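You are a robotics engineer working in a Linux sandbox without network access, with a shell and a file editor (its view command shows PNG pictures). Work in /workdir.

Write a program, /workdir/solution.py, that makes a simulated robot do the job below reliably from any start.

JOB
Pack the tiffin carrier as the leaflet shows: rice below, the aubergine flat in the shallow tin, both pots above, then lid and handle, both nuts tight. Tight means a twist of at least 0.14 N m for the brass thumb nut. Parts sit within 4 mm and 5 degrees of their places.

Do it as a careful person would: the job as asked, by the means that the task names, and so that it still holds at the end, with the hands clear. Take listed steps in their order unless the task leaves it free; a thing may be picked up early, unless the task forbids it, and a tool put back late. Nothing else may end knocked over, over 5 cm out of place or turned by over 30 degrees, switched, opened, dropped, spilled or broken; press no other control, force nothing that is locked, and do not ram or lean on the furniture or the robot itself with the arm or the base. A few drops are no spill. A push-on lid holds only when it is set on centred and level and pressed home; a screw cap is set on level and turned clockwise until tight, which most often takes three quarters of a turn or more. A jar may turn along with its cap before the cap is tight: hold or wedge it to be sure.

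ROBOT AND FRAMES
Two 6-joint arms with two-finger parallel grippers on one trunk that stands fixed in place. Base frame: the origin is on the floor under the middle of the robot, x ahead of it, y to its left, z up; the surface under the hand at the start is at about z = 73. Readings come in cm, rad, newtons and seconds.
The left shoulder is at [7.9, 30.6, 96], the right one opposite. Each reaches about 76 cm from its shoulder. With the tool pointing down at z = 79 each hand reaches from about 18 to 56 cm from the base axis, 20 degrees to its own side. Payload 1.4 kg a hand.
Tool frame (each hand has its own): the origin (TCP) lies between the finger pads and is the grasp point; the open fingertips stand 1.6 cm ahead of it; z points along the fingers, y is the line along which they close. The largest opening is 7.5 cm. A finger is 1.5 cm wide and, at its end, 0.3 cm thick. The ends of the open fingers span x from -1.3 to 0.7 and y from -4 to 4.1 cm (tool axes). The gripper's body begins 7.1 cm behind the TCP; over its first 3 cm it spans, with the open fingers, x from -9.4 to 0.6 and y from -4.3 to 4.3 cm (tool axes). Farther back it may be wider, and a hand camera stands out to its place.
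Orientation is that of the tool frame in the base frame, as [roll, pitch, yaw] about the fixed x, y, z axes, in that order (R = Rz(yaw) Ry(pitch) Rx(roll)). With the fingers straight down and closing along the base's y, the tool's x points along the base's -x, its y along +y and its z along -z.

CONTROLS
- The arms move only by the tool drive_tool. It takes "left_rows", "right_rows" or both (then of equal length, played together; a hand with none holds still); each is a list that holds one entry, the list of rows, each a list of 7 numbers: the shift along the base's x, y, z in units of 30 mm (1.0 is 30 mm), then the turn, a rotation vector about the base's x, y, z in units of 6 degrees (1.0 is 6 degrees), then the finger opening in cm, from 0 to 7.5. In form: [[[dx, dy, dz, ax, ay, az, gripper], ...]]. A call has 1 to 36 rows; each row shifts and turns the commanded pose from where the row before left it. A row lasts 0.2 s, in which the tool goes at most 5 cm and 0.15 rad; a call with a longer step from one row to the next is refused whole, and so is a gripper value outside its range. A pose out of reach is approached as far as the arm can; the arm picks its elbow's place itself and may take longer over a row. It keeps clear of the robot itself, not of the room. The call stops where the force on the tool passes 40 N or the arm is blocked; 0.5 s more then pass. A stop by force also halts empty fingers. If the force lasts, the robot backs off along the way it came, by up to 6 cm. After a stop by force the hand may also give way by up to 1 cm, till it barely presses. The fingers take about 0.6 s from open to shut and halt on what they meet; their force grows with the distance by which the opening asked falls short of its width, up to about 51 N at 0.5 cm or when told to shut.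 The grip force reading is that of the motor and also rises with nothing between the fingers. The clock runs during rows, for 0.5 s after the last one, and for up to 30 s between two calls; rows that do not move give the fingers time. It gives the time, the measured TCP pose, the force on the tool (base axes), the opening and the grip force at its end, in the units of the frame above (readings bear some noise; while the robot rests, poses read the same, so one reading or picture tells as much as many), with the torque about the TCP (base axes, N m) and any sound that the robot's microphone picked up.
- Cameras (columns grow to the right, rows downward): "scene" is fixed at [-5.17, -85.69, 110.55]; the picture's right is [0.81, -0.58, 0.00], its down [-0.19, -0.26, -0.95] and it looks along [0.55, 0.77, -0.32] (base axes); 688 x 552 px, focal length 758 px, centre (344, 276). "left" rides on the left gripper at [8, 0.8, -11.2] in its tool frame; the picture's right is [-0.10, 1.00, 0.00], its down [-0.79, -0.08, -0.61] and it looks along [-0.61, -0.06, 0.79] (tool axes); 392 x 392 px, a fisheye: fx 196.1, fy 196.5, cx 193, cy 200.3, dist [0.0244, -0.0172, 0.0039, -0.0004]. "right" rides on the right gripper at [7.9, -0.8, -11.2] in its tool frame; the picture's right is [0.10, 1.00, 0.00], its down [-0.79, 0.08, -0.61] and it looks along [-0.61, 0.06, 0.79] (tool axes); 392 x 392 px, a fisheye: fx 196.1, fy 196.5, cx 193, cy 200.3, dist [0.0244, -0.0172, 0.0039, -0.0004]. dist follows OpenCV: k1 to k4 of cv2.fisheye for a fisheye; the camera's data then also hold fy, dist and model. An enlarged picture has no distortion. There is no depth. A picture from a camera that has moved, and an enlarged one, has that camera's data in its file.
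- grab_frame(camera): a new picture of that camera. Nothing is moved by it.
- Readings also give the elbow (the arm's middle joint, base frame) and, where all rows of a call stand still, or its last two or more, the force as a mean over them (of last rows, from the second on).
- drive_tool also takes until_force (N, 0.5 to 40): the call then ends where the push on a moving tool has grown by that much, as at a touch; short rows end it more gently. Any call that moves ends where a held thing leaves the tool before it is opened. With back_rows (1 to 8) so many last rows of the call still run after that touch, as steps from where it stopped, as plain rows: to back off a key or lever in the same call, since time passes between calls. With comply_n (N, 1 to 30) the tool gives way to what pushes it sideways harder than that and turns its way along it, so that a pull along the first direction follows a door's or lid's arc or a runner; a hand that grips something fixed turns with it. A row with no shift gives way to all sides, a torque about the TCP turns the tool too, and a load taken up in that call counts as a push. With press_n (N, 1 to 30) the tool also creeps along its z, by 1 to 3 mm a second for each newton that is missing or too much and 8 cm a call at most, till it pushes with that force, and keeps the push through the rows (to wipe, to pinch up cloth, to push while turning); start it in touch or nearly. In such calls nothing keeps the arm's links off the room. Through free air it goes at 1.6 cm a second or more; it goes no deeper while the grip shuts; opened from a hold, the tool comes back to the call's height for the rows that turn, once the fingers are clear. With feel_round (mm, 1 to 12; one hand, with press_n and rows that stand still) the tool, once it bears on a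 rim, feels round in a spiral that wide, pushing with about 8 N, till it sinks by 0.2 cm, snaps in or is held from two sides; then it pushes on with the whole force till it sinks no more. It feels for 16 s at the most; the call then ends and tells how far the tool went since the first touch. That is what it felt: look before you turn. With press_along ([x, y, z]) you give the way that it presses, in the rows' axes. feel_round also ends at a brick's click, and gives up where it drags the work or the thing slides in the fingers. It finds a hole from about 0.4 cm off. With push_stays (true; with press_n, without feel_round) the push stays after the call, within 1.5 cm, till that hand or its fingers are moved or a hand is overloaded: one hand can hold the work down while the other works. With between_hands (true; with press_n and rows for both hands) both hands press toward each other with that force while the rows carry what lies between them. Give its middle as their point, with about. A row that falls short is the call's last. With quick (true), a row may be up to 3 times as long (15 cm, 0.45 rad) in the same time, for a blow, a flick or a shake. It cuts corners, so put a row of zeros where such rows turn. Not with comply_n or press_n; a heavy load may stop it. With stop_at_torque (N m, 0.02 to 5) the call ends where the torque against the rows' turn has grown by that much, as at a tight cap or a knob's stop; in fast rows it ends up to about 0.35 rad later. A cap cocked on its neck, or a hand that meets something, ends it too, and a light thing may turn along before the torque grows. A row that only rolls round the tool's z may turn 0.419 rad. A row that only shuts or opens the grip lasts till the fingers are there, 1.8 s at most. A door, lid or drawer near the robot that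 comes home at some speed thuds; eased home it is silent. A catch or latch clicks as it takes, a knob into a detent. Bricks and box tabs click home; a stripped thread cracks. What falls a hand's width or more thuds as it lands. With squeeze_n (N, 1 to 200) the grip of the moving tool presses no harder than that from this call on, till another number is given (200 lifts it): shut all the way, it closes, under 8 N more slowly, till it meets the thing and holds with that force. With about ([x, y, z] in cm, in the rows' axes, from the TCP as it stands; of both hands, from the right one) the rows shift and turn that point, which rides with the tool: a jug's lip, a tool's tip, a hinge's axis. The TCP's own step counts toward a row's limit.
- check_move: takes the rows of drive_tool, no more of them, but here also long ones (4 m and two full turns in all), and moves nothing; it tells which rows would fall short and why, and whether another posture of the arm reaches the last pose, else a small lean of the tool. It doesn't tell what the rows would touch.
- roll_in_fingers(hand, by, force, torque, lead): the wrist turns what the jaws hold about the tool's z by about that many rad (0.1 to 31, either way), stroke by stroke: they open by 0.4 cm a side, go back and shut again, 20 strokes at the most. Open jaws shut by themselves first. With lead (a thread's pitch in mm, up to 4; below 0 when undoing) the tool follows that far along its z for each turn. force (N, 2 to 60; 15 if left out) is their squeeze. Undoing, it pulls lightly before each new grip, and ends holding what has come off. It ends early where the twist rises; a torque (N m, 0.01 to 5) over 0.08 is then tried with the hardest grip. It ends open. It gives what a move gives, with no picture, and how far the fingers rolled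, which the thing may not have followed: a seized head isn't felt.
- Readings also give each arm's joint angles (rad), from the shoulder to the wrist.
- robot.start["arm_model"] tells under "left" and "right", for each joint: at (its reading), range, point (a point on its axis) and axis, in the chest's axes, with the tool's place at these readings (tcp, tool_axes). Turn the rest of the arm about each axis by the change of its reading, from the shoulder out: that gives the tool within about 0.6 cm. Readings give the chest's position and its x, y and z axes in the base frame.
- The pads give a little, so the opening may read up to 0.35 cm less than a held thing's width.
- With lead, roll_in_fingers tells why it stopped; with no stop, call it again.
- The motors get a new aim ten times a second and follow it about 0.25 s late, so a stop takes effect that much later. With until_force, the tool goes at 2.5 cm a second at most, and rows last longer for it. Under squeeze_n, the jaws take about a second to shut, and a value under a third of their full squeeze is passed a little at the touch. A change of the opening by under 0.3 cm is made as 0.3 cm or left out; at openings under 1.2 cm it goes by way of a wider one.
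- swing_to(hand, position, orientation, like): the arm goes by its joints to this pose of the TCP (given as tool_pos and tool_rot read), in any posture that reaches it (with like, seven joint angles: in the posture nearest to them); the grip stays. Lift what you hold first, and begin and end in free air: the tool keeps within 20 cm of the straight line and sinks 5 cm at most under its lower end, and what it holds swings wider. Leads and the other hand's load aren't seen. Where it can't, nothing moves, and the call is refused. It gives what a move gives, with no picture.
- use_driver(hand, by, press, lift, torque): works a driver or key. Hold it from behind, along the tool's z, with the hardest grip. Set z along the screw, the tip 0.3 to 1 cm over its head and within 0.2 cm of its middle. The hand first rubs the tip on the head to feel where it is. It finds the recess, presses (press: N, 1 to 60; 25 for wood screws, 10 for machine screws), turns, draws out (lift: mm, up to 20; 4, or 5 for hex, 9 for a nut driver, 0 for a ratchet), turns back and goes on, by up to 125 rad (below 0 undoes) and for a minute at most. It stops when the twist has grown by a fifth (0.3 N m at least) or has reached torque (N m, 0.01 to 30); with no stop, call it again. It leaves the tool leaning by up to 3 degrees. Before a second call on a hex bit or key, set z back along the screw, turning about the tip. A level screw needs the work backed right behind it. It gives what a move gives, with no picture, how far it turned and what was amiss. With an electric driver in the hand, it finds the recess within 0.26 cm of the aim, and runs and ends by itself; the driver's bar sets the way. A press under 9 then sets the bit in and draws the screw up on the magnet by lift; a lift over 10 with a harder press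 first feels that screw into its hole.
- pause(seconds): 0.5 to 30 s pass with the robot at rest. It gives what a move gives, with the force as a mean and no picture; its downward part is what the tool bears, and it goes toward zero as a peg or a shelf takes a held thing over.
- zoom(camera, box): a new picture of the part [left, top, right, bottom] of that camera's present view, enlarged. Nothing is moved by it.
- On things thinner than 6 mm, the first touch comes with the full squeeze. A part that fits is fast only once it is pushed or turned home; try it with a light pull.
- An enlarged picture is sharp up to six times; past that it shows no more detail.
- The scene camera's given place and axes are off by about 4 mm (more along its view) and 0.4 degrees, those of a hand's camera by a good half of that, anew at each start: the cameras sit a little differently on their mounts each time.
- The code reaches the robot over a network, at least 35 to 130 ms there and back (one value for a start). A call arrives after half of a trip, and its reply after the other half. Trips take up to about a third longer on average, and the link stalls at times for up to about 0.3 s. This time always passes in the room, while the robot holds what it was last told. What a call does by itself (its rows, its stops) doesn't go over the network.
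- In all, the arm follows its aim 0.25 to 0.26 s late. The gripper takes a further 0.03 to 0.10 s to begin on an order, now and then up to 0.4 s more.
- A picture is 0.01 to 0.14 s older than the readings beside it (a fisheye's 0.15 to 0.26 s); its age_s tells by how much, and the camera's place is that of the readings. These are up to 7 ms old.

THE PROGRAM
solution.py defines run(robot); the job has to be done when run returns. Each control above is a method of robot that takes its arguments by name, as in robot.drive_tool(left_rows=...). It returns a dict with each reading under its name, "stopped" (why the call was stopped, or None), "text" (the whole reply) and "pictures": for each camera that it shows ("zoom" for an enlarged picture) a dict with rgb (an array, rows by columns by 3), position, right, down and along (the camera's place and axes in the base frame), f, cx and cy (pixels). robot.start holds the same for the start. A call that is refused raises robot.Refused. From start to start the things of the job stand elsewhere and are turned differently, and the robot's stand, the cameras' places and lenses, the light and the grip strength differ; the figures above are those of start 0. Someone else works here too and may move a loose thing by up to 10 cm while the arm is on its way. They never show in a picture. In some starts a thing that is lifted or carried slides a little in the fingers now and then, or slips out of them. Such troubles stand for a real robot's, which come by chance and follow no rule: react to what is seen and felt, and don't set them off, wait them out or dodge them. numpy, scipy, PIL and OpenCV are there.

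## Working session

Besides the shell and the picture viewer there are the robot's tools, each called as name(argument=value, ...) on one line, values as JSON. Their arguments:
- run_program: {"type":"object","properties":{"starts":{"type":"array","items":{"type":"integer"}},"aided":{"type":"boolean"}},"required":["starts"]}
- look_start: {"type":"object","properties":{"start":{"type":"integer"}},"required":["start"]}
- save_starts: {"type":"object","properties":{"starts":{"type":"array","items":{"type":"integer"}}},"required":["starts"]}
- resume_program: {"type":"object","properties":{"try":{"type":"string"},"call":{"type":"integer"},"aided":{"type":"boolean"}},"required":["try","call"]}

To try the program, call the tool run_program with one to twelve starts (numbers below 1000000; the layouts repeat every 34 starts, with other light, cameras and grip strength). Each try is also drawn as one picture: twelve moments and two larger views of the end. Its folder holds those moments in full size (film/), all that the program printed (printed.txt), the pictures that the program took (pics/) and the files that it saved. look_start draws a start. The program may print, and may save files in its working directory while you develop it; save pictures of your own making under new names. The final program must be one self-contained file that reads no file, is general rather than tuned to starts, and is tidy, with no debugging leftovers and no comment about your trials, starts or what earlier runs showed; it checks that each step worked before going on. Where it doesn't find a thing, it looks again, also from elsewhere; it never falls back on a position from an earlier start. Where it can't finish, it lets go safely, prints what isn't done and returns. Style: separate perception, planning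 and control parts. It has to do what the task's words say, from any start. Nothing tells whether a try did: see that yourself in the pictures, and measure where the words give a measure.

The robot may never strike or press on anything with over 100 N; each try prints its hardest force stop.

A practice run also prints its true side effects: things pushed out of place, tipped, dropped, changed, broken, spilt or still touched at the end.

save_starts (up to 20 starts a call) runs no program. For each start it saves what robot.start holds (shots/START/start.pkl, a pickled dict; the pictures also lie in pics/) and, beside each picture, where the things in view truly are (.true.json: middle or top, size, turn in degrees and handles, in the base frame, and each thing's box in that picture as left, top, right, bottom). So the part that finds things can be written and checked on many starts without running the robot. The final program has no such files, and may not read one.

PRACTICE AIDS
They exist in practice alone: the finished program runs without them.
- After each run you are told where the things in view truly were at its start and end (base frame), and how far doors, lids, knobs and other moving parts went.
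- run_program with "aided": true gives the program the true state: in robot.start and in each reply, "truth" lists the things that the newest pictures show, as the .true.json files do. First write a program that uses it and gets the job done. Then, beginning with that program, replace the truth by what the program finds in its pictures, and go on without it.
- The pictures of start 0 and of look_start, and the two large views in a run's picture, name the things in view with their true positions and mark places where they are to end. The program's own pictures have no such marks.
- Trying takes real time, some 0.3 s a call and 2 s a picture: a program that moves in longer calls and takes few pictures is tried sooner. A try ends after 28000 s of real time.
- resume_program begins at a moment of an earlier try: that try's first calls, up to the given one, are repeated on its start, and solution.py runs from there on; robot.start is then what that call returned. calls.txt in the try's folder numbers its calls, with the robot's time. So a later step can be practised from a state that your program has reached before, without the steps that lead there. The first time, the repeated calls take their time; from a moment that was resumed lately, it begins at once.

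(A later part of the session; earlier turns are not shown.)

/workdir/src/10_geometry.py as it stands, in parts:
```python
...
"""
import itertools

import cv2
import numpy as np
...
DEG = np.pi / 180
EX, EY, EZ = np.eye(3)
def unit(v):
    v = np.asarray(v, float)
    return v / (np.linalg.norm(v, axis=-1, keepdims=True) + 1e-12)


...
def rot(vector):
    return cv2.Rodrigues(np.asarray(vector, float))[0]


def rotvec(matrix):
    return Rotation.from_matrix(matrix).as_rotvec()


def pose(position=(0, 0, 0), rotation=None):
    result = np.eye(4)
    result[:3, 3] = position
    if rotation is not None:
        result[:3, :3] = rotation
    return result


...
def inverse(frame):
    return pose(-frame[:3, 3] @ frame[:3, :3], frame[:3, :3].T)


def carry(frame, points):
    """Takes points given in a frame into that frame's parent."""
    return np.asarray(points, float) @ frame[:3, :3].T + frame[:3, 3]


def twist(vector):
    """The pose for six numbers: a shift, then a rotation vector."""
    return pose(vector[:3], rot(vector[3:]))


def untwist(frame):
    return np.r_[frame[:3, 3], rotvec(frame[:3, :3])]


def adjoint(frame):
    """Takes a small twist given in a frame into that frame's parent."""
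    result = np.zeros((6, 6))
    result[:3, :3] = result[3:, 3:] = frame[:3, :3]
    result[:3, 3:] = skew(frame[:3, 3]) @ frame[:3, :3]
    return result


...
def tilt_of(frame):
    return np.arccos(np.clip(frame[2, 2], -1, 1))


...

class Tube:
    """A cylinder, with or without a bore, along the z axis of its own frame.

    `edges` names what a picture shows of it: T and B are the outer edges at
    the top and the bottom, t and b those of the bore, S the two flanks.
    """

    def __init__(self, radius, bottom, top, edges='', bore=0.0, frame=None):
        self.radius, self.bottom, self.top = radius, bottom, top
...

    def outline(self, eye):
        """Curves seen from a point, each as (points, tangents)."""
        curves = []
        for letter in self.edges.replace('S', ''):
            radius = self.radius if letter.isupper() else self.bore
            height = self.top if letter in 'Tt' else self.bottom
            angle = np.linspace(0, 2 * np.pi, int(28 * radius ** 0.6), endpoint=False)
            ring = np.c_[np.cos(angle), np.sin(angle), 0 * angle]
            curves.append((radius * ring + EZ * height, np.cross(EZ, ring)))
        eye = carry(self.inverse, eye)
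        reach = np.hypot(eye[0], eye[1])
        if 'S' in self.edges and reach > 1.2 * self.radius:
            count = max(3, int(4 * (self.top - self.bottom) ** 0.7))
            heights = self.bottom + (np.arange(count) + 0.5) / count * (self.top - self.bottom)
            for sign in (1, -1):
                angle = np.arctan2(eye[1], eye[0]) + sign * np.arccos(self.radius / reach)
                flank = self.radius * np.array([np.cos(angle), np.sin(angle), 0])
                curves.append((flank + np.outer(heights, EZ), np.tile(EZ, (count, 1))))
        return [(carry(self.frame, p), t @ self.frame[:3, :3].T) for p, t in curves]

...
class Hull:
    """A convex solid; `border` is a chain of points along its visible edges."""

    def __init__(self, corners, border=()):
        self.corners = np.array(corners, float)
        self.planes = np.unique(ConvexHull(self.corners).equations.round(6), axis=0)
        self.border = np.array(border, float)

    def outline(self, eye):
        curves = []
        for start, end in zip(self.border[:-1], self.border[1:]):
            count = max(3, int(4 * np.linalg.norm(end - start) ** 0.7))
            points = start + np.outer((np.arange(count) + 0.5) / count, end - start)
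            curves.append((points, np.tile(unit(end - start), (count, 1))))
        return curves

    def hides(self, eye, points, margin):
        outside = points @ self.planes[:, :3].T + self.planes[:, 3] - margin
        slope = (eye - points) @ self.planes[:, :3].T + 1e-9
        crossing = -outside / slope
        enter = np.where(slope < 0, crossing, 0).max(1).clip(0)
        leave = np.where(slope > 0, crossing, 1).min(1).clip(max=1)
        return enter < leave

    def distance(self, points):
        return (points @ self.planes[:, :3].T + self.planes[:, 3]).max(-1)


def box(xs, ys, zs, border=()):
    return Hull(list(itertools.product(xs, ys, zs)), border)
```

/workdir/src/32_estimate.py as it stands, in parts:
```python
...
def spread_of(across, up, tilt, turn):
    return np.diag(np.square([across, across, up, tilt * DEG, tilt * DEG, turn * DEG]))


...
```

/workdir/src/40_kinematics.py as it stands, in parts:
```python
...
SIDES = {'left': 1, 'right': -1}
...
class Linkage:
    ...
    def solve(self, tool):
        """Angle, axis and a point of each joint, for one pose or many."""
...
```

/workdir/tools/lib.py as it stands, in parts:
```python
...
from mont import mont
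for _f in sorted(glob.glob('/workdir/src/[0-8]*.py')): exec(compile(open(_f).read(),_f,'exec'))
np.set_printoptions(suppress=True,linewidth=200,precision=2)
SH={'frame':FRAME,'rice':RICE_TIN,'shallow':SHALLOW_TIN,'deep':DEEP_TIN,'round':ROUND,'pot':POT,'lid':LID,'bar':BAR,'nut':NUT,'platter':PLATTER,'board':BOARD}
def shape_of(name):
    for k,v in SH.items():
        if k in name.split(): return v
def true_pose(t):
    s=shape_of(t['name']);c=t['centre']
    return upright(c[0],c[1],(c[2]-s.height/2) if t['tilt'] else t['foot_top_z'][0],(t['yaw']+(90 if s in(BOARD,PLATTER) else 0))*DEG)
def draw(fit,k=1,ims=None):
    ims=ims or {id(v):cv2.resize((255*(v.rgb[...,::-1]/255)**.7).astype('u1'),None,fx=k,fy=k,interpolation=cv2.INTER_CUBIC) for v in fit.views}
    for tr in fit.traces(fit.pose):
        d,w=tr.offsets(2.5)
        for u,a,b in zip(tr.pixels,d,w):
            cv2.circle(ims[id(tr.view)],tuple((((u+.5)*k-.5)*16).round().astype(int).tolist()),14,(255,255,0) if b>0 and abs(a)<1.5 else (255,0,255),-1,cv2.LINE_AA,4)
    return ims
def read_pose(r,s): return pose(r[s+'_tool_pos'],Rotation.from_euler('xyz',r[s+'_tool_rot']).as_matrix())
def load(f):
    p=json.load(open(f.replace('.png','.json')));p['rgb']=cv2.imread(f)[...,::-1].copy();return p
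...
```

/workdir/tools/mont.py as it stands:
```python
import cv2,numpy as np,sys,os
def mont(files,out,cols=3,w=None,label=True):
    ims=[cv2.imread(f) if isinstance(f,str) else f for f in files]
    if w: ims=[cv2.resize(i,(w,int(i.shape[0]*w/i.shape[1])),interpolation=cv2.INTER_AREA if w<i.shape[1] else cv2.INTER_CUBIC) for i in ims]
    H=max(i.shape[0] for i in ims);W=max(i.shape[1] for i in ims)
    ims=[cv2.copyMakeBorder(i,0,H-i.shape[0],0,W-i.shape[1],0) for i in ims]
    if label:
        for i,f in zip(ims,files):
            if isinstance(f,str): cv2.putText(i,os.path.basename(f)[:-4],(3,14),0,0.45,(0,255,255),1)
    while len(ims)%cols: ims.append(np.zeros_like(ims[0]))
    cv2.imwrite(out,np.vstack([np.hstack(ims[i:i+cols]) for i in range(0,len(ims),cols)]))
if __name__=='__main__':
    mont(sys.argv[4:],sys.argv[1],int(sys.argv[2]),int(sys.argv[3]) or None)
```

View /workdir/pics/m.jpg

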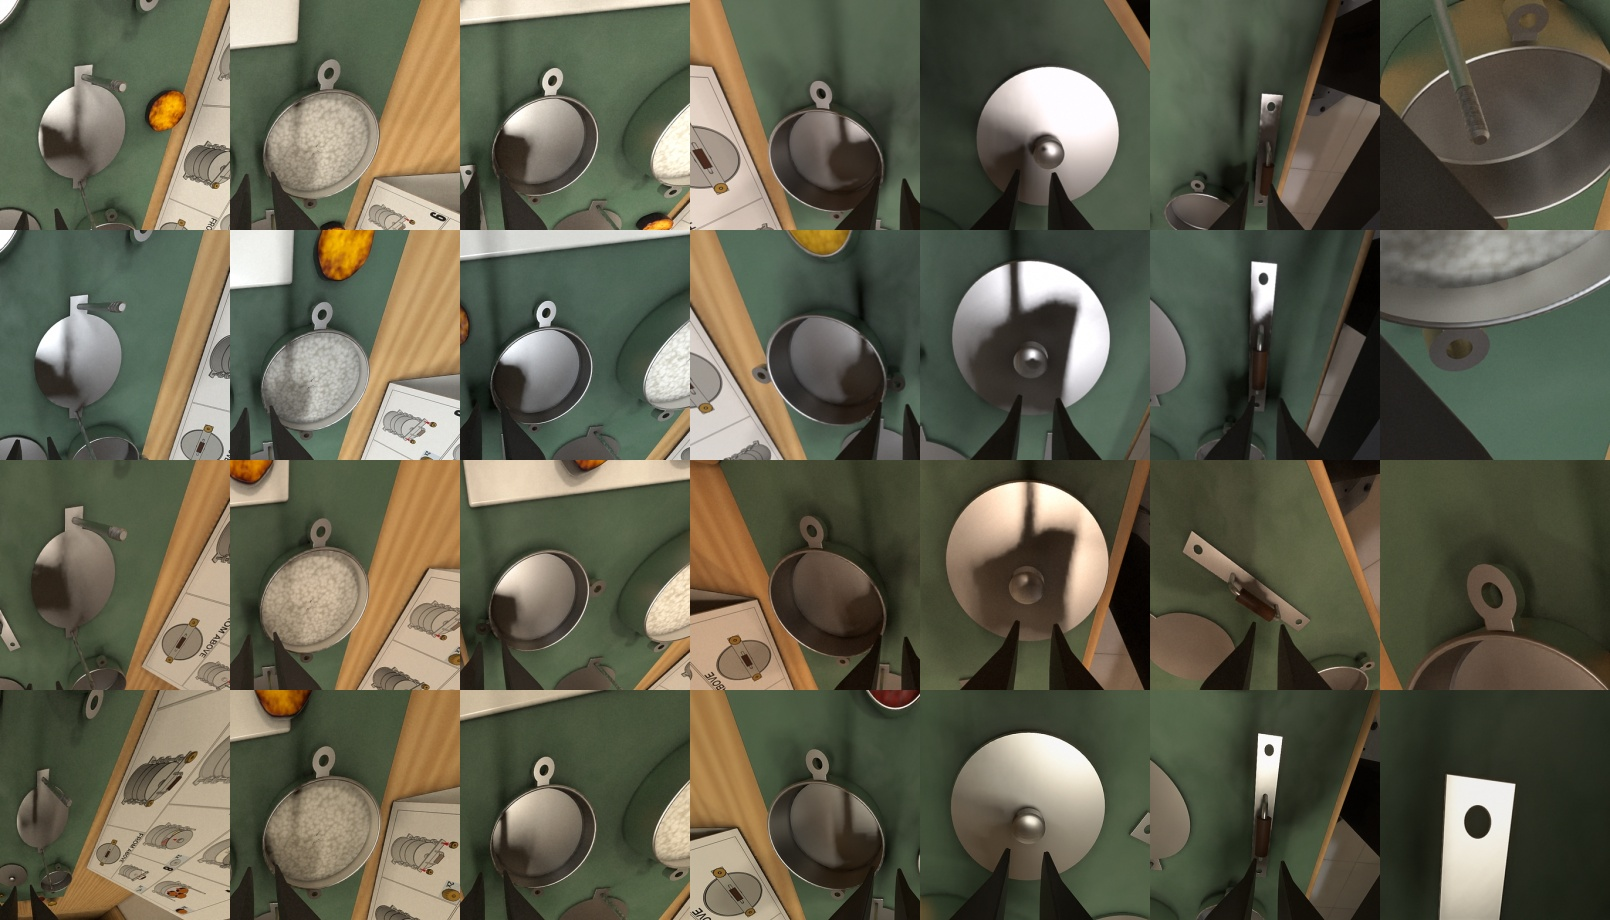

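```bash
cd /workdir; python3 - <<'E'
import re
s=open('src/10_geometry.py').read()
s=s.replace('''    def outline(self, eye):
        """Curves seen from a point, each as (points, tangents)."""
''','''    def moved(self, frame):
        return Tube(self.radius, self.bottom, self.top, self.edges, self.bore, frame @ self.frame)

    def outline(self, eye):
        """Curves seen from a point, each as (points, tangents)."""
''')
s=s.replace('''        self.border = np.array(border, float)
''','''        self.border = np.array(border, float).reshape(-1, 3)

    def moved(self, frame):
        return Hull(carry(frame, self.corners), carry(frame, self.border))
''')
s=s.replace('''class Tube:''','''def ring(radius, height, count):
    angle = np.linspace(0, 2 * np.pi, count, endpoint=False)
    return np.c_[radius * np.cos(angle), radius * np.sin(angle), np.full(count, height)]


class Tube:''')
s=s.replace('''            angle = np.linspace(0, 2 * np.pi, int(28 * radius ** 0.6), endpoint=False)
            ring = np.c_[np.cos(angle), np.sin(angle), 0 * angle]
            curves.append((radius * ring + EZ * height, np.cross(EZ, ring)))
''','''            points = ring(radius, height, int(28 * radius ** 0.6))
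            curves.append((points, np.cross(EZ, points) / radius))
''')
open('src/10_geometry.py','w').write(s)
E
cat > src/20_shapes.py <<'E'
# =============================================================================
# Shapes: each stands on the origin of its own frame, with its axis along z
# =============================================================================

TABLE_Z = 73.0
BOARD_HALF, BOARD_HEIGHT = np.array([19.0, 39.0]), 1.2
BOARD_Z = TABLE_Z + BOARD_HEIGHT
ROD_X, ROD_HEIGHT, PLATE_HEIGHT = 7.4, 17.2, 0.4
TIN_RADIUS, TIN_BORE, TIN_FLOOR = P.get('tin_r', 6.25), P.get('tin_b', 6.0), P.get('floor', 0.3)
ENDS = (1, -1)


class Shape:
    """The solids of a thing, and the points of its level face that show its paint.

    It looks the same after each of `symmetry` equal turns; 0 means any turn.
    """

    def __init__(self, solids, radius, height, paint=None, face=(), symmetry=2, roughness=0.015):
        self.solids, self.radius, self.height = solids, radius, height
        self.paint, self.face = paint, np.reshape(face, (-1, 3))
        self.symmetry, self.roughness = symmetry, roughness
        self.middle = EZ * height / 2
        self.extent = np.hypot(radius, height / 2)

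    def distance(self, points):
        return np.min([solid.distance(points) for solid in self.solids], axis=0)

    def hides(self, eye, points, margin):
        return np.any([solid.hides(eye, points, margin) for solid in self.solids], axis=0)

    def outline(self, eye):
        """Points, their tangents and the number of the curve that each lies on."""
        curves = [curve for solid in self.solids for curve in solid.outline(eye)]
        points, tangents = (np.vstack(part) for part in zip(*curves))
        return points, tangents, np.repeat(np.arange(len(curves)), [len(c[0]) for c in curves])

    def joined(self, other, frame):
        """This shape with another one fixed to it."""
        covers = np.ptp(other.face, axis=0)[:2].min() > TIN_RADIUS
        return Shape(self.solids + [solid.moved(frame) for solid in other.solids], self.radius,
                     max(self.height, frame[2, 3] + other.height), self.paint,
                     carry(frame, other.face) if covers else self.face)


def at_rod(end, height=0.0):
    return pose((end * ROD_X, 0, height))


def disc(radius, height):
    return np.vstack([ring(radius, height, 20), ring(0.6 * radius, height, 10)])


def strip(xs, ys, height):
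    return np.array([(x, y, height) for x in xs for y in ys])


def slab(half, bottom, top):
    rim = [(x * half[0], y * half[1], top) for x, y in ((1, 1), (1, -1), (-1, -1), (-1, 1), (1, 1))]
    return box((-half[0], half[0]), (-half[1], half[1]), (bottom, top), rim)


def flat_shape(half, height, paint):
    spots = np.linspace(-0.9, 0.9, 8)
    return Shape([slab(half, 0, height)], np.hypot(*half), height, paint,
                 strip(half[0] * spots, half[1] * spots, height))


def rod_solids(end):
    return [Tube(P.get('rod_r', 0.3), PLATE_HEIGHT, 14.8, 'S', frame=at_rod(end)),
            Tube(P.get('thr_r', 0.3), 14.8, ROD_HEIGHT - 0.15, 'S', frame=at_rod(end)),
            Tube(P.get('tip_r', 0.2), ROD_HEIGHT - 0.15, P.get('rod_h', ROD_HEIGHT), 'T', frame=at_rod(end))]


def frame_shape():
    solids = [Tube(P.get('plate_r', 6.6), 0, PLATE_HEIGHT, 'T')]
    w, l = P.get('tab_w', 1.1), P.get('tab_l', 8.6)
    for end in ENDS:
        tab = [(end * x, y, PLATE_HEIGHT) for x, y in ((6.6, w), (l, w), (l, -w), (6.6, -w))]
        solids += [box((end * 6.4, end * l), (-w, w), (0, PLATE_HEIGHT), tab), *rod_solids(end)]
    return Shape(solids, 8.7, ROD_HEIGHT, 'steel', disc(6.1, PLATE_HEIGHT))


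def tin_shape(height, paint='steel', filled=TIN_FLOOR):
    solids = [Tube(TIN_RADIUS, 0, height - 0.03, 'Tt', TIN_BORE),
              Tube(P.get('floor_r', TIN_BORE - 0.02), 0, filled, 'T')]
    for end in ENDS:
        ear = (height - P.get('ear_z', 0.4) - 1, height - P.get('ear_z', 0.4))
        solids += [Tube(P.get('ear_r', 0.95), *ear, 'Tt', P.get('ear_b', 0.42), at_rod(end)),
                   box((end * 6.2, end * 6.7), (-0.5, 0.5), (ear[0], ear[1] + 0.05))]
    return Shape(solids, 8.4, height, paint, disc(5.6, height))


def pot_shape(paint):
    return Shape([Tube(2.8, P.get('pot_0', 0), 3.37, 'TtBS', P.get('pot_b', 2.6)), Tube(P.get('pot_b', 2.6) - 0.02, 0, P.get('pot_f', 2.2), 'T')], 2.8, 3.4,
                 paint, disc(2.25, 3.4), symmetry=0)


def bar_shape():
    across = pose(EZ * P.get('grip_z', 4.2), rot(EY * np.pi / 2))
    g = P.get('grip_l', 1.8)
    solids = [slab((P.get('bar_l', 8.6), P.get('bar_w', 1.2)), 0, 0.3), Tube(P.get('grip_r', 0.8), -g, g, 'STB', frame=across),
              Tube(0.3, -3.0, 3.0, frame=across)]
    for end in ENDS:
        solids += [Tube(P.get('bar_h', 0.45), 0.29, 0.3, 'T', frame=at_rod(end)),
                   Tube(0.3, 0.3, 3.0, 'S', frame=pose(EX * end * P.get('post', 3.0)))]
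    return Shape(solids, 8.7, 5.0, 'steel', strip((-8.2, -6.4, -4.6, 4.6, 6.4, 8.2), (-0.7, 0.7), 0.3))


# A finger's cross-sections in the tool's frame: z, least x, greatest x, thickness.
FINGER = [(P.get('fz', 1.5), P.get('fb0', -0.65), P.get('ff0', 0.4), P.get('ft0', 0.22)), (0.0, P.get('fb1', -1.9), 0.5, P.get('ft1', 0.45)),
          (-1.4, P.get('fb2', -2.85), 0.55, P.get('ft2', 0.72)),
          (-3.3, P.get('fb3', -4.0), 0.6, P.get('ft3', 1.65)), (-4.8, -9.4, 0.6, 2.3), (-6.5, -9.4, 0.6, 2.5)]


def hand_shape(opening):
    """The gripper in the tool's frame."""
    solids = [box((-9.4, 0.6), (-4.5, 4.5), (-8.4, -6.5)),
              Tube(3.2, -27, -8.4, frame=pose(-4.4 * EX)),
              box((-1.4, 7.0), (-1.0, 1.0), (-12.7, -11.6)),
              box((6.7, 10.0), (-2.2, 2.2), (-13.7, -11.9))]
    for end, pair in itertools.product(ENDS, zip(FINGER[:-1], FINGER[1:])):
        near, far = ([(x, end * (opening / 2 + y), z) for x, y in
                      ((back, 0), (back, 0.6 * thick), (front, thick), (front, 0))]
                     for z, back, front, thick in pair)
        edges = [(near[0], far[0]), (near[2], far[2])] if far[0][2] > -4 else []
        if pair[0] is FINGER[0]:
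            edges.append((near[3], near[2]))
        solids.append(Hull(near + far, edges))
    shape = Shape(solids, 11.0, 30.0)
    shape.middle = -12 * EZ
    return shape


BOARD = flat_shape(BOARD_HALF, BOARD_HEIGHT, 'green')
PLATTER = flat_shape((11.75, 3.7), 0.6, 'china')
FRAME = frame_shape()
RICE_TIN, SHALLOW_TIN, DEEP_TIN = tin_shape(4.8, 'rice', P.get('rice', 3.2)), tin_shape(3.0), tin_shape(4.8)
ROUND = Shape([Tube(2.38, 0, 1.7, 'TBS')], 2.45, 1.7, 'aubergine', disc(1.9, 1.7), 0, 0.06)
DAL_POT, CHUTNEY_POT = pot_shape('dal'), pot_shape('chutney')
LID = Shape([Tube(6.35, 0.5, 0.75, 'T'), Tube(5.9, 0, 0.5), Tube(0.75, 0.75, 1.6),
             Tube(P.get('knob_r', 1.28), 1.6, P.get('knob_z', 2.4), 'TS'), Tube(0.7, 2.5, 2.7)], 6.35, 2.7,
            'steel', disc(5.9, 0.75), symmetry=0)
BAR = bar_shape()
NUT = Shape([Tube(1.25, P.get('nut_0', 0.5), P.get('nut_t', 1.55), 'TBS'), Tube(1.1, 1.5, 1.6, 't', P.get('nut_b', 0.34)), Tube(P.get('col_r', 0.65), 0, 0.5, 'BS')],
            1.3, 1.6, 'brass', disc(1.0, 1.6), 0, 0.035)


E
cat > src/30_fit.py <<'E'
# =============================================================================
# Perception: pictures, and fitting a shape's outline to them
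# =============================================================================

FAINT_EDGE, CLEAR_EDGE = 0.014, 0.05  # change of tone per pixel
BOARD_COLOUR = np.array([0.83, 1.0, 0.79])
STEPS = [twist(1e-4 * axis) for axis in np.eye(6)]


def ramp(value, zero, one):
    return np.clip((value - zero) / (one - zero), 0, 1)


class View:
    """One picture with its lens. Pixel centres lie at whole numbers."""

    BINS = 8

    def __init__(self, picture, gains=1.0):
        self.rgb = np.ascontiguousarray(picture['rgb'])
        self.size = np.array(self.rgb.shape[1::-1])
        self.focal = np.array([picture['f'], picture.get('fy', picture['f'])])
        self.centre = np.array([picture['cx'], picture['cy']]) - 0.5
        self.lens = np.r_[picture['dist'][::-1], 1] if picture.get('model') == 'fisheye' else None
        axes = np.c_[picture['right'], picture['down'], picture['along']]
        self.reading = pose(picture['position'], rot(rotvec(axes)))
        self.smooth = cv2.GaussianBlur((self.rgb * gains).astype(np.float32), (0, 0), 0.9)
        self.paint, self.tones = cache(self._paint), cache(self._tones)
        self.edge_distances = cache(self._edge_distances)

    def project(self, points):
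        """Pixels of points in the camera's frame, and which are in the picture."""
        across = np.hypot(points[..., 0], points[..., 1]) + 1e-9
        if self.lens is None:
            ahead = points[..., 2] > 0.1 * across
            scale = 1 / np.where(ahead, points[..., 2], 1)
        else:
            angle = np.minimum(np.arctan2(across, points[..., 2]), 1.5)
            ahead = angle < 1.03
            scale = angle * np.polyval(self.lens, angle * angle) / across
        pixels = points[..., :2] * scale[..., None] * self.focal + self.centre
        return pixels, ahead & ((pixels > 2) & (pixels < self.size - 3)).all(-1)

    def rays(self, pixels):
        flat = (np.asarray(pixels, float) - self.centre) / self.focal
        if self.lens is None:
            return unit(np.concatenate([flat, np.ones_like(flat[..., :1])], -1))
        angle = radius = np.linalg.norm(flat, axis=-1, keepdims=True)
        for _ in range(4):
            angle = radius / np.polyval(self.lens, angle * angle)
        return np.concatenate([unit(flat) * np.sin(angle), np.cos(angle)], -1)

    def _paint(self, name):
        """How much each pixel looks like a material, from 0 to 1."""
        red, green, blue = np.moveaxis(np.log(self.smooth + 4), -1, 0)
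        warm, gold = red - green, green - blue
        if name == 'green':
            return ramp(0.5 * gold - warm, 0.12, 0.2) * ramp(warm, 0.1, 0.02) * ramp(green, 3.2, 3.6)
        if name == 'aubergine':
            return ramp(warm + gold, 1.0, 1.7) * ramp(gold, 0.45, 0.8)
        if name == 'dal':
            return ramp(gold, 0.65, 1.1) * ramp(warm, 0.6, 0.42)
        if name == 'chutney':
            return ramp(warm, 0.45, 0.9) * ramp(gold, 1.0, 0.7)
        if name == 'brass':
            return ramp(gold, 0.6, 0.9)
        grey = ramp(np.hypot(2 * (warm - 0.07), gold - 0.08), 0.4, 0.22)
        if name == 'china':
            return grey * ramp(green, 4.5, 4.9)
        if name == 'rice':
            light = self.smooth[..., 1]
            grain = abs(cv2.GaussianBlur(light, (0, 0), 1.2) - cv2.GaussianBlur(light, (0, 0), 3))
            grain = cv2.medianBlur((20 * grain).clip(0, 255).astype(np.uint8), 21) / np.float32(20)
            return grey * ramp(green, 4.3, 4.7) * ramp(grain, 0.5, 1.0)
        return grey

    def _tones(self, paint):
        """Layers whose changes mark edges. As logarithms, they keep their contrast in shade."""
        red, green, blue = np.moveaxis(np.log(self.smooth + 12), -1, 0)
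        light = (red + green + blue) / 3
        if paint in COLOURED:
            return np.dstack([0.7 * light, 1.5 * self.paint(paint)])
        return np.dstack([light, 2 * (red - green), green - blue])

    def _edge_distances(self, paint):
        """For each direction, how far every pixel is from an edge that faces that way."""
        strength, facing = gradients(self.tones(paint))
        edges = cv2.Canny((1e4 * strength * np.cos(facing)).astype(np.int16),
                          (1e4 * strength * np.sin(facing)).astype(np.int16),
                          1e4 * FAINT_EDGE, 2e4 * FAINT_EDGE, L2gradient=True) > 0
        layers = [edges & (np.cos(2 * (facing - k * np.pi / self.BINS)) > 0.75)
                  for k in range(self.BINS)]
        return np.array([cv2.distanceTransform((~layer).astype(np.uint8), cv2.DIST_L2, 3)
                         for layer in layers]).clip(0, 999)


COLOURED = ('aubergine', 'dal', 'chutney', 'brass')


def gradients(layers):
    """Strength and direction of the change in a picture of several layers."""
    dx = cv2.Sobel(layers, cv2.CV_32F, 1, 0, scale=1 / 8)
    dy = cv2.Sobel(layers, cv2.CV_32F, 0, 1, scale=1 / 8)
    cosine, sine = (dx * dx - dy * dy).sum(-1), (2 * dx * dy).sum(-1)
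    return np.hypot(cosine, sine) ** 0.5, np.arctan2(sine, cosine) / 2


def sample(layers, pixels):
    pixels = pixels.astype(np.float32)
    return cv2.remap(layers, pixels[..., 0], pixels[..., 1], cv2.INTER_LINEAR,
                     borderMode=cv2.BORDER_REPLICATE)


class Trace:
    """The part of a shape's outline and face that a picture shows."""

    def __init__(self, view, shape, placed, screens):
        self.view, self.placed, self.paint = view, placed, shape.paint
        self.layer = shape.paint if shape.paint in COLOURED else None
        eye = inverse(placed)[:3, 3]
        points, tangents, curves = shape.outline(eye)
        points = np.vstack([points, shape.face])
        pixels, seen = view.project(carry(placed, points))
        for screen, frame, margin in [(shape, placed, -0.03), *screens]:
            local = inverse(frame) @ placed
            seen[seen] = ~screen.hides(carry(local, eye), carry(local, points[seen]), margin)
        self.face = shape.face[seen[len(curves):]]
        seen = np.flatnonzero(seen[:len(curves)])
        self.points, self.pixels, self.curves = points[seen], pixels[seen], curves[seen]
        self.along = unit(self.shift(self.points + 0.01 * tangents[seen]))
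        self.normals = np.c_[-self.along[:, 1], self.along[:, 0]]
        # Pixels moved per unit of the shape's own twist.
        self.motion = np.stack([self.shift(carry(step, self.points)) / 1e-4 for step in STEPS], -1)

    def shift(self, points):
        return self.view.project(carry(self.placed, points))[0] - self.pixels

    def cells(self, points, twists):
        moved = points + twists[:, None, :3] + np.cross(twists[:, None, 3:], points)
        pixels, shown = self.view.project(carry(self.placed, moved))
        pixels = np.where(shown[..., None], pixels + 0.5, 0).astype(int)
        return pixels[..., 1], pixels[..., 0], shown

    def nearness(self, twists, tolerance, stride=1):
        """For each twist, the share of the outline that comes near an edge."""
        rows, columns, shown = self.cells(self.points[::stride], twists)
        facing = np.arctan2(self.normals[::stride, 1], self.normals[::stride, 0])
        bins = np.round(facing / np.pi * View.BINS).astype(int) % View.BINS
        away = self.view.edge_distances(self.layer)[bins, rows, columns]
        return np.where(shown, 1 / (1 + (away / tolerance) ** 3), 0.25).mean(1)

    def painted(self, twists):
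        """For each twist, the share of the face that shows its paint."""
        if not len(self.face):
            return np.ones(len(twists))
        rows, columns, shown = self.cells(self.face, twists)
        return np.where(shown, self.view.paint(self.paint)[rows, columns], 0.5).mean(1)

    def offsets(self, span):
        """Pixels from each outline point to its edge, and how clear that edge is."""
        steps = np.arange(-span - 1, span + 1.1, 0.5)
        line = self.pixels[:, None] + steps[:, None] * self.normals[:, None]
        one, other = (sample(self.view.tones(self.layer), line + side * self.along[:, None])
                      for side in (-0.7, 0.7))
        tones = (one + other) / 2
        change = np.linalg.norm(tones[:, 2:] - tones[:, :-2], axis=-1)
        before, peak, after = change[:, :-2], change[:, 1:-1], change[:, 2:]
        slant = np.linalg.norm(one - other, axis=-1)[:, 2:-2] / 1.4
        place = steps[2:-2] + 0.25 * (after - before) / np.maximum(2 * peak - before - after, 1e-9)
        found = (peak >= before) & (peak > after) & (peak > FAINT_EDGE) & (slant < 0.7 * peak)
        merit = found * np.minimum(peak, 3 * CLEAR_EDGE) ** 0.5 * np.exp(-(steps[2:-2] / span) ** 2)
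        best = np.arange(len(merit)), merit.argmax(1)
        return (np.where(found[best], place[best], 0),
                found[best] * np.minimum(peak[best] / CLEAR_EDGE, 1) ** 0.5)


class Fit:
    """A shape's pose in the frame of a camera, from one picture.

    `guess` and `spread` are the expected pose and the covariance of its twist.
    `screens` lists (shape, pose, margin) of what may stand in the way.
    """

    def __init__(self, view, shape, guess, spread, screens=()):
        self.view, self.shape, self.screens = view, shape, screens
        self.guess, self.spread = guess, spread + 1e-9 * np.eye(6)
        self.stiffness = np.linalg.inv(self.spread)
        self.pose = guess
        self.quality = self.painted = self.support = self.surprise = 0
        self.information, self.pull = np.zeros((6, 6)), np.zeros(6)
        if self.search():
            self.refine()

    @property
    def merit(self):
        return self.quality + 0.5 * self.painted - 0.003 * self.surprise

    def trace(self):
        trace = Trace(self.view, self.shape, self.pose, self.screens)
        return trace if len(trace.points) > 8 else None

    def search(self):
        """Sifts random poses from coarse to fine; tells whether the shape is in view."""
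        random = np.random.default_rng(0)
        root = np.linalg.cholesky(self.spread)
        kept, tolerance = np.zeros((1, 6)), np.inf
        for stage in range(7):
            trace = self.trace()
            if not trace:
                return False
            motion = trace.motion.reshape(-1, 6) @ root
            sizes, directions = np.linalg.eigh(2 * motion.T @ motion / len(motion))
            sizes = np.sqrt(sizes.clip(1e-9))
            if sizes[-1] < 1:
                break
            width = np.minimum(1.2 if stage == 0 else 0.7, tolerance / sizes)
            tolerance = max(1.5, min(tolerance / 1.7, sizes[-1] / 4))
            count = 900 if stage == 0 and sizes[-1] > 6 else 250
            twists = np.vstack([kept, kept[random.integers(len(kept), size=count)]
                                + (random.normal(size=(count, 6)) * width) @ (root @ directions).T])
            strain = twists + untwist(inverse(self.guess) @ self.pose)
            score = (trace.nearness(twists, tolerance, 1 + len(trace.points) // 130)
                     + 0.5 * trace.painted(twists) - 0.003 * ((strain @ self.stiffness) * strain).sum(1))
            poses = [self.pose @ twist(twists[k]) for k in np.argsort(-score)[:10]]
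            self.pose = poses[0]
            kept = np.array([untwist(inverse(self.pose) @ other) for other in poses])
            if tolerance == 1.5 and stage:
                break
        return True

    def refine(self):
        """Robust least squares on the distances from the outline to the edges."""
        for span in (5, 3.5, 2.5, 2.5):
            trace = self.trace()
            if not trace:
                return
            slope = np.einsum('ni,nij->nj', trace.normals, trace.motion)
            offset, trust = trace.offsets(span)
            member = (trace.curves == np.unique(trace.curves)[:, None]).astype(float)
            strain = untwist(inverse(self.guess) @ self.pose)
            noise = np.hypot(0.7, self.shape.roughness * np.linalg.norm(slope[:, :3], axis=1))
            rows = np.c_[slope, offset] / noise[:, None]
            step = np.zeros(6)
            for _ in range(4):
                miss = rows[:, 6] - rows[:, :6] @ step
                weight = trust / (1 + (miss * 2.5 / span) ** 2)
                # Blur and chamfers shift a whole curve, so each curve may have a bias.
                sums = member @ (rows * weight[:, None])
                normal = rows.T @ (rows * weight[:, None]) - sums.T @ (sums / (member @ weight + 3)[:, None])
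                step = np.linalg.solve(normal[:6, :6] + self.stiffness,
                                       normal[:6, 6] - self.stiffness @ strain)
            self.pose = self.pose @ twist(step)
        self.quality = np.mean(trust * np.exp(-0.5 * (miss / 1.2) ** 2))
        self.painted, self.support = trace.painted(step[None])[0], len(miss)
        self.surprise = (strain + step) @ self.stiffness @ (strain + step)
        self.information, self.pull = normal[:6, :6], normal[:6, 6] - normal[:6, :6] @ step


E
python3 - <<'E'
s=open('/workdir/src/10_geometry.py').read()
s=s.replace('import itertools\n','import itertools\nfrom functools import cache\n')
s=s.replace('''"""A convex solid; `border` is a chain of points along its visible edges."""

    def __init__(self, corners, border=()):''','''"""A convex solid; `edges` holds the ends of each edge that a picture shows."""

    def __init__(self, corners, edges=()):''')
s=s.replace("self.border = np.array(border, float).reshape(-1, 3)","self.edges = np.array(edges, float).reshape(-1, 2, 3)").replace("carry(frame, self.border)","carry(frame, self.edges)").replace("for start, end in zip(self.border[:-1], self.border[1:]):","for start, end in self.edges:").replace("Hull(list(itertools.product(xs, ys, zs)), border)","Hull(list(itertools.product(xs, ys, zs)), list(zip(border[:-1], border[1:])))")
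open('/workdir/src/10_geometry.py','w').write(s)
s=open('/workdir/tools/lib.py').read()
s=s.replace("for _f in","P={}\nfor _f in").replace("'pot':POT","'dal':DAL_POT,'chutney':CHUTNEY_POT")
a=s.index('def draw');b=s.index('def read_pose')
s=s[:a]+'''def draw(fit,k=1,im=None):
    v=fit.view
    if im is None:im=cv2.resize((255*(v.rgb[...,::-1]/255)**.7).astype('u1'),None,fx=k,fy=k,interpolation=cv2.INTER_CUBIC)
    tr=fit.trace()
    if tr:
        d,w=tr.offsets(2.5)
        for u,a,b in zip(tr.pixels,d,w):
            cv2.circle(im,tuple((((u+.5)*k-.5)*16).round().astype(int).tolist()),14,(255,255,0) if b>0 and abs(a)<1.5 else (255,0,255),-1,cv2.LINE_AA,4)
    return im
'''+s[b:]
open('/workdir/tools/lib.py','w').write(s)
E
cat > tools/t2.py <<'E'
# fits on the recorded close looks; stores (picture, gains, key, pose in camera, screens) for tuning
from lib import *
out=[];ims=[]
for n in(8,14,17,20):
    st,tr,log=pickle.load(open(f'runs/007_start{n}/log.pkl','rb'))
    gain={}
    for side in SIDES:
        V=[View(p) for s,t,r,p in log if s==side and t=='survey'];px=np.vstack([v.smooth[v.paint('green')>.5] for v in V]);gain[side]=BOARD_COLOUR/np.median(px/px[:,1:2],0)
    for side,t,r,p in log:
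        if t=='survey':continue
        v=View(p,gain[side]);H=read_pose(r,side);hs=hand_shape(r[side+'_grip_width']);hp=inverse(v.reading)@H
        if t in('shut','open'):
            f=Fit(v,hs,hp,spread_of(.25,.25,.3,.3));key='hand';print(n,side,t,round(f.quality,2),untwist(inverse(hp)@f.pose));out.append((p,gain[side],r[side+'_grip_width'],f.pose,hp));ims.append(draw(f));continue
        sh=shape_of(t);t0=time.time()
        if v.lens is not None:
            fh=Fit(v,hs,hp,spread_of(.25,.25,.3,.3));out.append((p,gain[side],r[side+'_grip_width'],fh.pose,hp))
            T=min([x for x in tr if x['name']==t],key=lambda x:np.linalg.norm(np.subtract(x['centre'],H[:3,3])[:2]))
            g=inverse(v.reading)@true_pose(T);A=adjoint(inverse(g)@hp)
            sp=A@spread_of(.6,.6,3,3)@A.T+(spread_of(.3,.3,20,.1) if T['tilt'] else 0)
            sc=[(hs,fh.pose,.1)]
            f=Fit(v,sh,g,sp,sc);f0=f
        else:
            f=Fit(v,sh,f0.pose,np.linalg.inv(f0.information/4+f0.stiffness),sc)
        key=[k for k in SH if SH[k] is sh][0]
        print(n,key,'F' if v.lens is not None else 'z',f'q{f.quality:.2f} p{f.painted:.2f} n{f.support} s{f.surprise:.0f} tilt {tilt_of(v.reading@f.pose)/DEG:.0f}/{T["tilt"]} {time.time()-t0:.2f}s',end=' | ')
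        out.append((p,gain[side],key,f.pose,(r[side+'_grip_width'],fh.pose)))
        if n==14:ims.append(draw(f))
    print()
pickle.dump(out,open('fits.pkl','wb'))
mont(ims[4:4+30],'pics/m.jpg',6,280)
E
python3 tools/t2.py
```

```text
8 left shut 0.76 [ 0.22 -0.17 -0.04  0.    0.   -0.  ]
8 frame F q0.77 p0.99 n266 s1 tilt 1/0 0.11s | 8 frame z q0.77 p1.00 n238 s6 tilt 2/0 0.03s | 8 frame z q0.84 p1.00 n41 s1 tilt 1/0 0.07s | 8 frame z q0.78 p1.00 n118 s10 tilt 2/0 0.07s | 8 round F q0.93 p1.00 n80 s3 tilt 2/0 0.13s | 8 round z q0.87 p1.00 n80 s1 tilt 1/0 0.06s | 8 shallow F q0.75 p0.97 n272 s1 tilt 2/0 0.09s | 8 shallow z q0.79 p0.94 n271 s6 tilt 2/0 0.02s | 8 shallow z q0.79 p1.00 n72 s7 tilt 1/0 0.07s | 8 shallow z q0.81 p1.00 n85 s3 tilt 2/0 0.06s | 8 rice F q0.69 p0.99 n280 s0 tilt 1/0 0.11s | 8 rice z q0.75 p0.98 n277 s3 tilt 1/0 0.03s | 8 rice z q0.70 p0.25 n78 s3 tilt 1/0 0.06s | 8 rice z q0.83 p1.00 n90 s1 tilt 1/0 0.06s | 8 round F q0.64 p0.96 n79 s7 tilt 3/0 0.11s | 8 round z q0.00 p0.00 n0 s0 tilt 3/0 0.00s | 8 round F q0.90 p1.00 n79 s2 tilt 2/0 0.10s | 8 round z q0.78 p1.00 n78 s3 tilt 1/0 0.05s | 8 left open 0.83 [ 0.37 -0.08 -0.05  0.    0.01  0.  ]
8 right shut 0.72 [ 0.06  0.08 -0.04 -0.    0.    0.  ]
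8 bar F q0.27 p0.73 n161 s9 tilt 6/0 0.10s | 8 bar z q0.32 p0.66 n161 s4 tilt 6/0 0.10s | 8 bar z q0.14 p0.50 n32 s2 tilt 5/0 0.06s | 8 bar z q0.37 p0.63 n66 s5 tilt 7/0 0.06s | 8 frame F q0.70 p1.00 n268 s15 tilt 6/0 0.10s | 8 frame z q0.72 p1.00 n268 s1 tilt 6/0 0.02s | 8 frame z q0.71 p1.00 n184 s2 tilt 6/0 0.02s | 8 frame z q0.84 p1.00 n47 s4 tilt 6/0 0.04s | 8 frame F q0.72 p1.00 n268 s15 tilt 6/0 0.08s | 8 frame z q0.73 p1.00 n268 s14 tilt 6/0 0.02s | 8 frame z q0.65 p1.00 n197 s18 tilt 6/0 0.02s | 8 frame z q0.77 p1.00 n46 s5 tilt 6/0 0.04s | 8 lid F q0.89 p0.98 n111 s10 tilt 5/0 0.08s | 8 lid z q0.91 p0.98 n112 s2 tilt 5/0 0.05s | 8 deep F q0.57 p0.83 n258 s14 tilt 9/0 0.09s | 8 deep z q0.48 p0.81 n257 s10 tilt 7/0 0.02s | 8 deep z q0.66 p1.00 n64 s4 tilt 8/0 0.04s | 8 deep z q0.44 p0.67 n54 s16 tilt 8/0 0.04s | 8 chutney F q0.56 p1.00 n170 s8 tilt 6/0 0.13s | 8 chutney z q0.59 p1.00 n170 s24 tilt 5/0 0.06s | 8 nut F q0.64 p1.00 n70 s3 tilt 4/0 0.11s | 8 nut z q0.63 p1.00 n70 s9 tilt 5/0 0.05s | 8 dal F q0.51 p1.00 n166 s8 tilt 31/28 0.11s | 8 dal z q0.29 p1.00 n166 s1 tilt 30/28 0.05s | 8 nut F q0.39 p0.46 n71 s3 tilt 10/90 0.10s | 8 nut z q0.28 p0.65 n71 s2 tilt 6/90 0.05s | 8 right open 0.87 [ 0.16  0.08  0.07 -0.    0.01  0.  ]

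14 left shut 0.81 [-0.09 -0.31  0.01  0.    0.   -0.  ]
14 frame F q0.75 p0.99 n266 s1 tilt 1/0 0.10s | 14 frame z q0.71 p0.99 n240 s5 tilt 1/0 0.02s | 14 frame z q0.75 p1.00 n40 s7 tilt 1/0 0.06s | 14 frame z q0.77 p1.00 n116 s3 tilt 1/0 0.07s | 14 shallow F q0.75 p0.98 n279 s3 tilt 2/0 0.11s | 14 shallow z q0.81 p0.96 n279 s3 tilt 2/0 0.03s | 14 shallow z q0.82 p1.00 n80 s3 tilt 1/0 0.06s | 14 shallow z q0.83 p1.00 n81 s4 tilt 1/0 0.06s | 14 rice F q0.71 p0.98 n279 s2 tilt 1/0 0.10s | 14 rice z q0.73 p0.98 n278 s1 tilt 1/0 0.03s | 14 rice z q0.71 p0.17 n85 s5 tilt 2/0 0.07s | 14 rice z q0.83 p1.00 n79 s6 tilt 1/0 0.06s | 14 round F q0.87 p1.00 n80 s5 tilt 4/0 0.11s | 14 round z q0.35 p0.96 n79 s2 tilt 5/0 0.05s | 14 round F q0.92 p1.00 n78 s2 tilt 1/0 0.11s | 14 round z q0.91 p1.00 n79 s1 tilt 1/0 0.07s | 14 round F q0.85 p1.00 n80 s2 tilt 23/22 0.14s | 14 round z q0.86 p1.00 n80 s0 tilt 23/22 0.06s | 14 left open 0.88 [-0.05 -0.27  0.16  0.    0.   -0.  ]
14 right shut 0.74 [-0.12  0.17 -0.12  0.    0.   -0.  ]
14 frame F q0.74 p1.00 n254 s1 tilt 2/0 0.12s | 14 frame z q0.75 p1.00 n254 s3 tilt 2/0 0.02s | 14 frame z q0.75 p1.00 n170 s4 tilt 2/0 0.03s | 14 frame z q0.84 p1.00 n31 s0 tilt 2/0 0.05s | 14 bar F q0.61 p0.90 n161 s3 tilt 3/0 0.09s | 14 bar z q0.68 p0.90 n161 s2 tilt 3/0 0.02s | 14 bar z q0.79 p1.00 n41 s4 tilt 2/0 0.06s | 14 bar z q0.75 p0.67 n43 s5 tilt 3/0 0.05s | 14 deep F q0.68 p0.83 n286 s1 tilt 2/0 0.12s | 14 deep z q0.74 p0.78 n286 s8 tilt 2/0 0.04s | 14 deep z q0.80 p0.43 n72 s9 tilt 2/0 0.05s | 14 deep z q0.72 p1.00 n91 s5 tilt 2/0 0.06s | 14 lid F q0.89 p1.00 n116 s2 tilt 3/0 0.10s | 14 lid z q0.80 p1.00 n116 s5 tilt 2/0 0.05s | 14 dal F q0.62 p1.00 n170 s1 tilt 2/0 0.09s | 14 dal z q0.59 p1.00 n169 s2 tilt 2/0 0.05s | 14 nut F q0.76 p0.81 n71 s4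 tilt 2/0 0.09s | 14 nut z q0.72 p0.93 n71 s3 tilt 1/0 0.04s | 14 chutney F q0.46 p1.00 n171 s6 tilt 4/0 0.09s | 14 chutney z q0.53 p0.99 n170 s5 tilt 5/0 0.04s | 14 nut F q0.74 p0.96 n71 s2 tilt 17/27 0.08s | 14 nut z q0.66 p1.00 n71 s5 tilt 22/27 0.04s | 14 right open 0.9 [ 0.06  0.23 -0.18 -0.    0.   -0.  ]

17 left shut 0.74 [-0.03  0.04 -0.04  0.    0.    0.  ]
17 frame F q0.69 p0.98 n266 s3 tilt 3/0 0.08s | 17 frame z q0.75 p0.99 n251 s18 tilt 4/0 0.05s | 17 frame z q0.83 p1.00 n29 s8 tilt 3/0 0.04s | 17 frame z q0.76 p1.00 n124 s7 tilt 3/0 0.05s | 17 shallow F q0.80 p0.97 n292 s2 tilt 3/0 0.08s | 17 shallow z q0.83 p0.97 n290 s5 tilt 4/0 0.02s | 17 shallow z q0.80 p1.00 n89 s5 tilt 4/0 0.04s | 17 shallow z q0.75 p0.91 n71 s5 tilt 4/0 0.04s | 17 rice F q0.67 p1.00 n283 s3 tilt 4/0 0.09s | 17 rice z q0.75 p0.99 n282 s3 tilt 4/0 0.03s | 17 rice z q0.72 p0.00 n82 s3 tilt 3/0 0.05s | 17 rice z q0.85 p1.00 n90 s1 tilt 5/0 0.05s | 17 round F q0.84 p1.00 n79 s5 tilt 4/0 0.08s | 17 round z q0.83 p1.00 n79 s2 tilt 5/0 0.04s | 17 round F q0.89 p1.00 n79 s4 tilt 4/0 0.08s | 17 round z q0.85 p1.00 n79 s4 tilt 5/0 0.04s | 17 round F q0.88 p1.00 n78 s3 tilt 3/0 0.08s | 17 round z q0.78 p1.00 n78 s4 tilt 2/0 0.04s | 17 left open 0.82 [ 0.06  0.08  0.14  0.    0.01 -0.  ]
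17 right shut 0.8 [ 0.17  0.1  -0.02 -0.    0.    0.  ]
17 frame F q0.73 p1.00 n253 s3 tilt 3/0 0.09s | 17 frame z q0.70 p1.00 n253 s36 tilt 3/0 0.02s | 17 frame z q0.55 p1.00 n201 s28 tilt 3/0 0.05s | 17 frame z q0.72 p1.00 n29 s4 tilt 3/0 0.04s | 17 bar F q0.63 p1.00 n177 s6 tilt 2/0 0.07s | 17 bar z q0.65 p1.00 n177 s1 tilt 2/0 0.02s | 17 bar z q0.71 p1.00 n39 s2 tilt 1/0 0.04s | 17 bar z q0.87 p1.00 n50 s0 tilt 2/0 0.05s | 17 deep F q0.71 p0.80 n283 s3 tilt 4/0 0.10s | 17 deep z q0.75 p0.76 n283 s30 tilt 4/0 0.02s | 17 deep z q0.64 p1.00 n91 s19 tilt 4/0 0.05s | 17 deep z q0.71 p1.00 n67 s9 tilt 4/0 0.05s | 17 lid F q0.87 p0.96 n116 s5 tilt 4/0 0.10s | 17 lid z q0.85 p0.96 n115 s5 tilt 4/0 0.07s | 17 nut F q0.64 p0.99 n71 s1 tilt 2/0 0.11s | 17 nut z q0.77 p0.99 n71 s1 tilt 3/0 0.05s | 17 dal F q0.50 p1.00 n156 s10 tilt 39/24 0.13s | 17 dal z q0.42 p1.00 n158 s11 tilt 38/24 0.05s | 17 chutney F q0.56 p1.00 n169 s4 tilt 24/26 0.14s | 17 chutney z q0.61 p1.00 n169 s7 tilt 22/26 0.06s | 17 nut F q0.71 p1.00 n56 s2 tilt 19/41 0.12s | 17 nut z q0.69 p1.00 n52 s2 tilt 21/41 0.05s | 17 right open 0.82 [ 0.33  0.12  0.03 -0.    0.01 -0.  ]

20 left shut 0.78 [-0.04  0.03 -0.13 -0.    0.    0.  ]
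20 frame F q0.73 p1.00 n257 s2 tilt 2/0 0.13s | 20 frame z q0.79 p1.00 n257 s7 tilt 2/0 0.03s | 20 frame z q0.83 p1.00 n36 s2 tilt 2/0 0.05s | 20 frame z q0.77 p1.00 n122 s9 tilt 2/0 0.06s | 20 shallow F q0.78 p0.98 n292 s1 tilt 2/0 0.09s | 20 shallow z q0.78 p1.00 n292 s2 tilt 2/0 0.02s | 20 shallow z q0.80 p1.00 n80 s5 tilt 1/0 0.04s | 20 shallow z q0.76 p1.00 n91 s2 tilt 2/0 0.04s | 20 rice F q0.74 p0.92 n285 s1 tilt 1/0 0.09s | 20 rice z q0.74 p0.89 n285 s6 tilt 0/0 0.03s | 20 rice z q0.71 p0.12 n80 s2 tilt 1/0 0.07s | 20 rice z q0.84 p1.00 n90 s1 tilt 1/0 0.06s | 20 round F q0.92 p1.00 n79 s1 tilt 2/0 0.11s | 20 round z q0.85 p1.00 n79 s1 tilt 2/0 0.05s | 20 round F q0.68 p0.73 n59 s1 tilt 20/34 0.10s | 20 round z q0.57 p0.73 n55 s2 tilt 19/34 0.05s | 20 round F q0.91 p1.00 n80 s1 tilt 19/17 0.10s | 20 round z q0.85 p1.00 n81 s2 tilt 19/17 0.04s | 20 left open 0.82 [ 0.16  0.04 -0.3  -0.    0.    0.  ]
20 right shut 0.75 [-0.07 -0.12 -0.12 -0.    0.   -0.  ]
20 frame F q0.77 p1.00 n253 s0 tilt 1/0 0.12s | 20 frame z q0.76 p1.00 n228 s5 tilt 1/0 0.07s | 20 frame z q0.74 p1.00 n115 s9 tilt 1/0 0.06s | 20 frame z q0.91 p1.00 n35 s2 tilt 1/0 0.04s | 20 bar F q0.72 p0.91 n161 s3 tilt 3/0 0.09s | 20 bar z q0.78 p0.92 n162 s2 tilt 3/0 0.02s | 20 bar z q0.63 p0.97 n38 s2 tilt 2/0 0.04s | 20 bar z q0.80 p0.94 n50 s1 tilt 3/0 0.04s | 20 lid F q0.82 p0.99 n113 s1 tilt 1/0 0.08s | 20 lid z q0.87 p0.99 n114 s8 tilt 1/0 0.07s | 20 deep F q0.74 p0.77 n284 s1 tilt 1/0 0.10s | 20 deep z q0.80 p0.72 n283 s21 tilt 1/0 0.03s | 20 deep z q0.78 p1.00 n87 s4 tilt 1/0 0.05s | 20 deep z q0.84 p0.73 n65 s8 tilt 2/0 0.05s | 20 nut F q0.75 p0.96 n71 s1 tilt 1/0 0.09s | 20 nut z q0.78 p1.00 n71 s3 tilt 2/0 0.04s | 20 chutney F q0.68 p1.00 n170 s1 tilt 2/0 0.10s | 20 chutney z q0.68 p1.00 n170 s2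 tilt 2/0 0.04s | 20 nut F q0.79 p0.95 n66 s1 tilt 19/12 0.10s | 20 nut z q0.63 p1.00 n66 s5 tilt 22/12 0.05s | 20 dal F q0.55 p1.00 n169 s0 tilt 2/0 0.11s | 20 dal z q0.74 p1.00 n169 s2 tilt 2/0 0.05s | 20 right open 0.88 [ 0.04 -0.14 -0.19 -0.    0.    0.  ]
```

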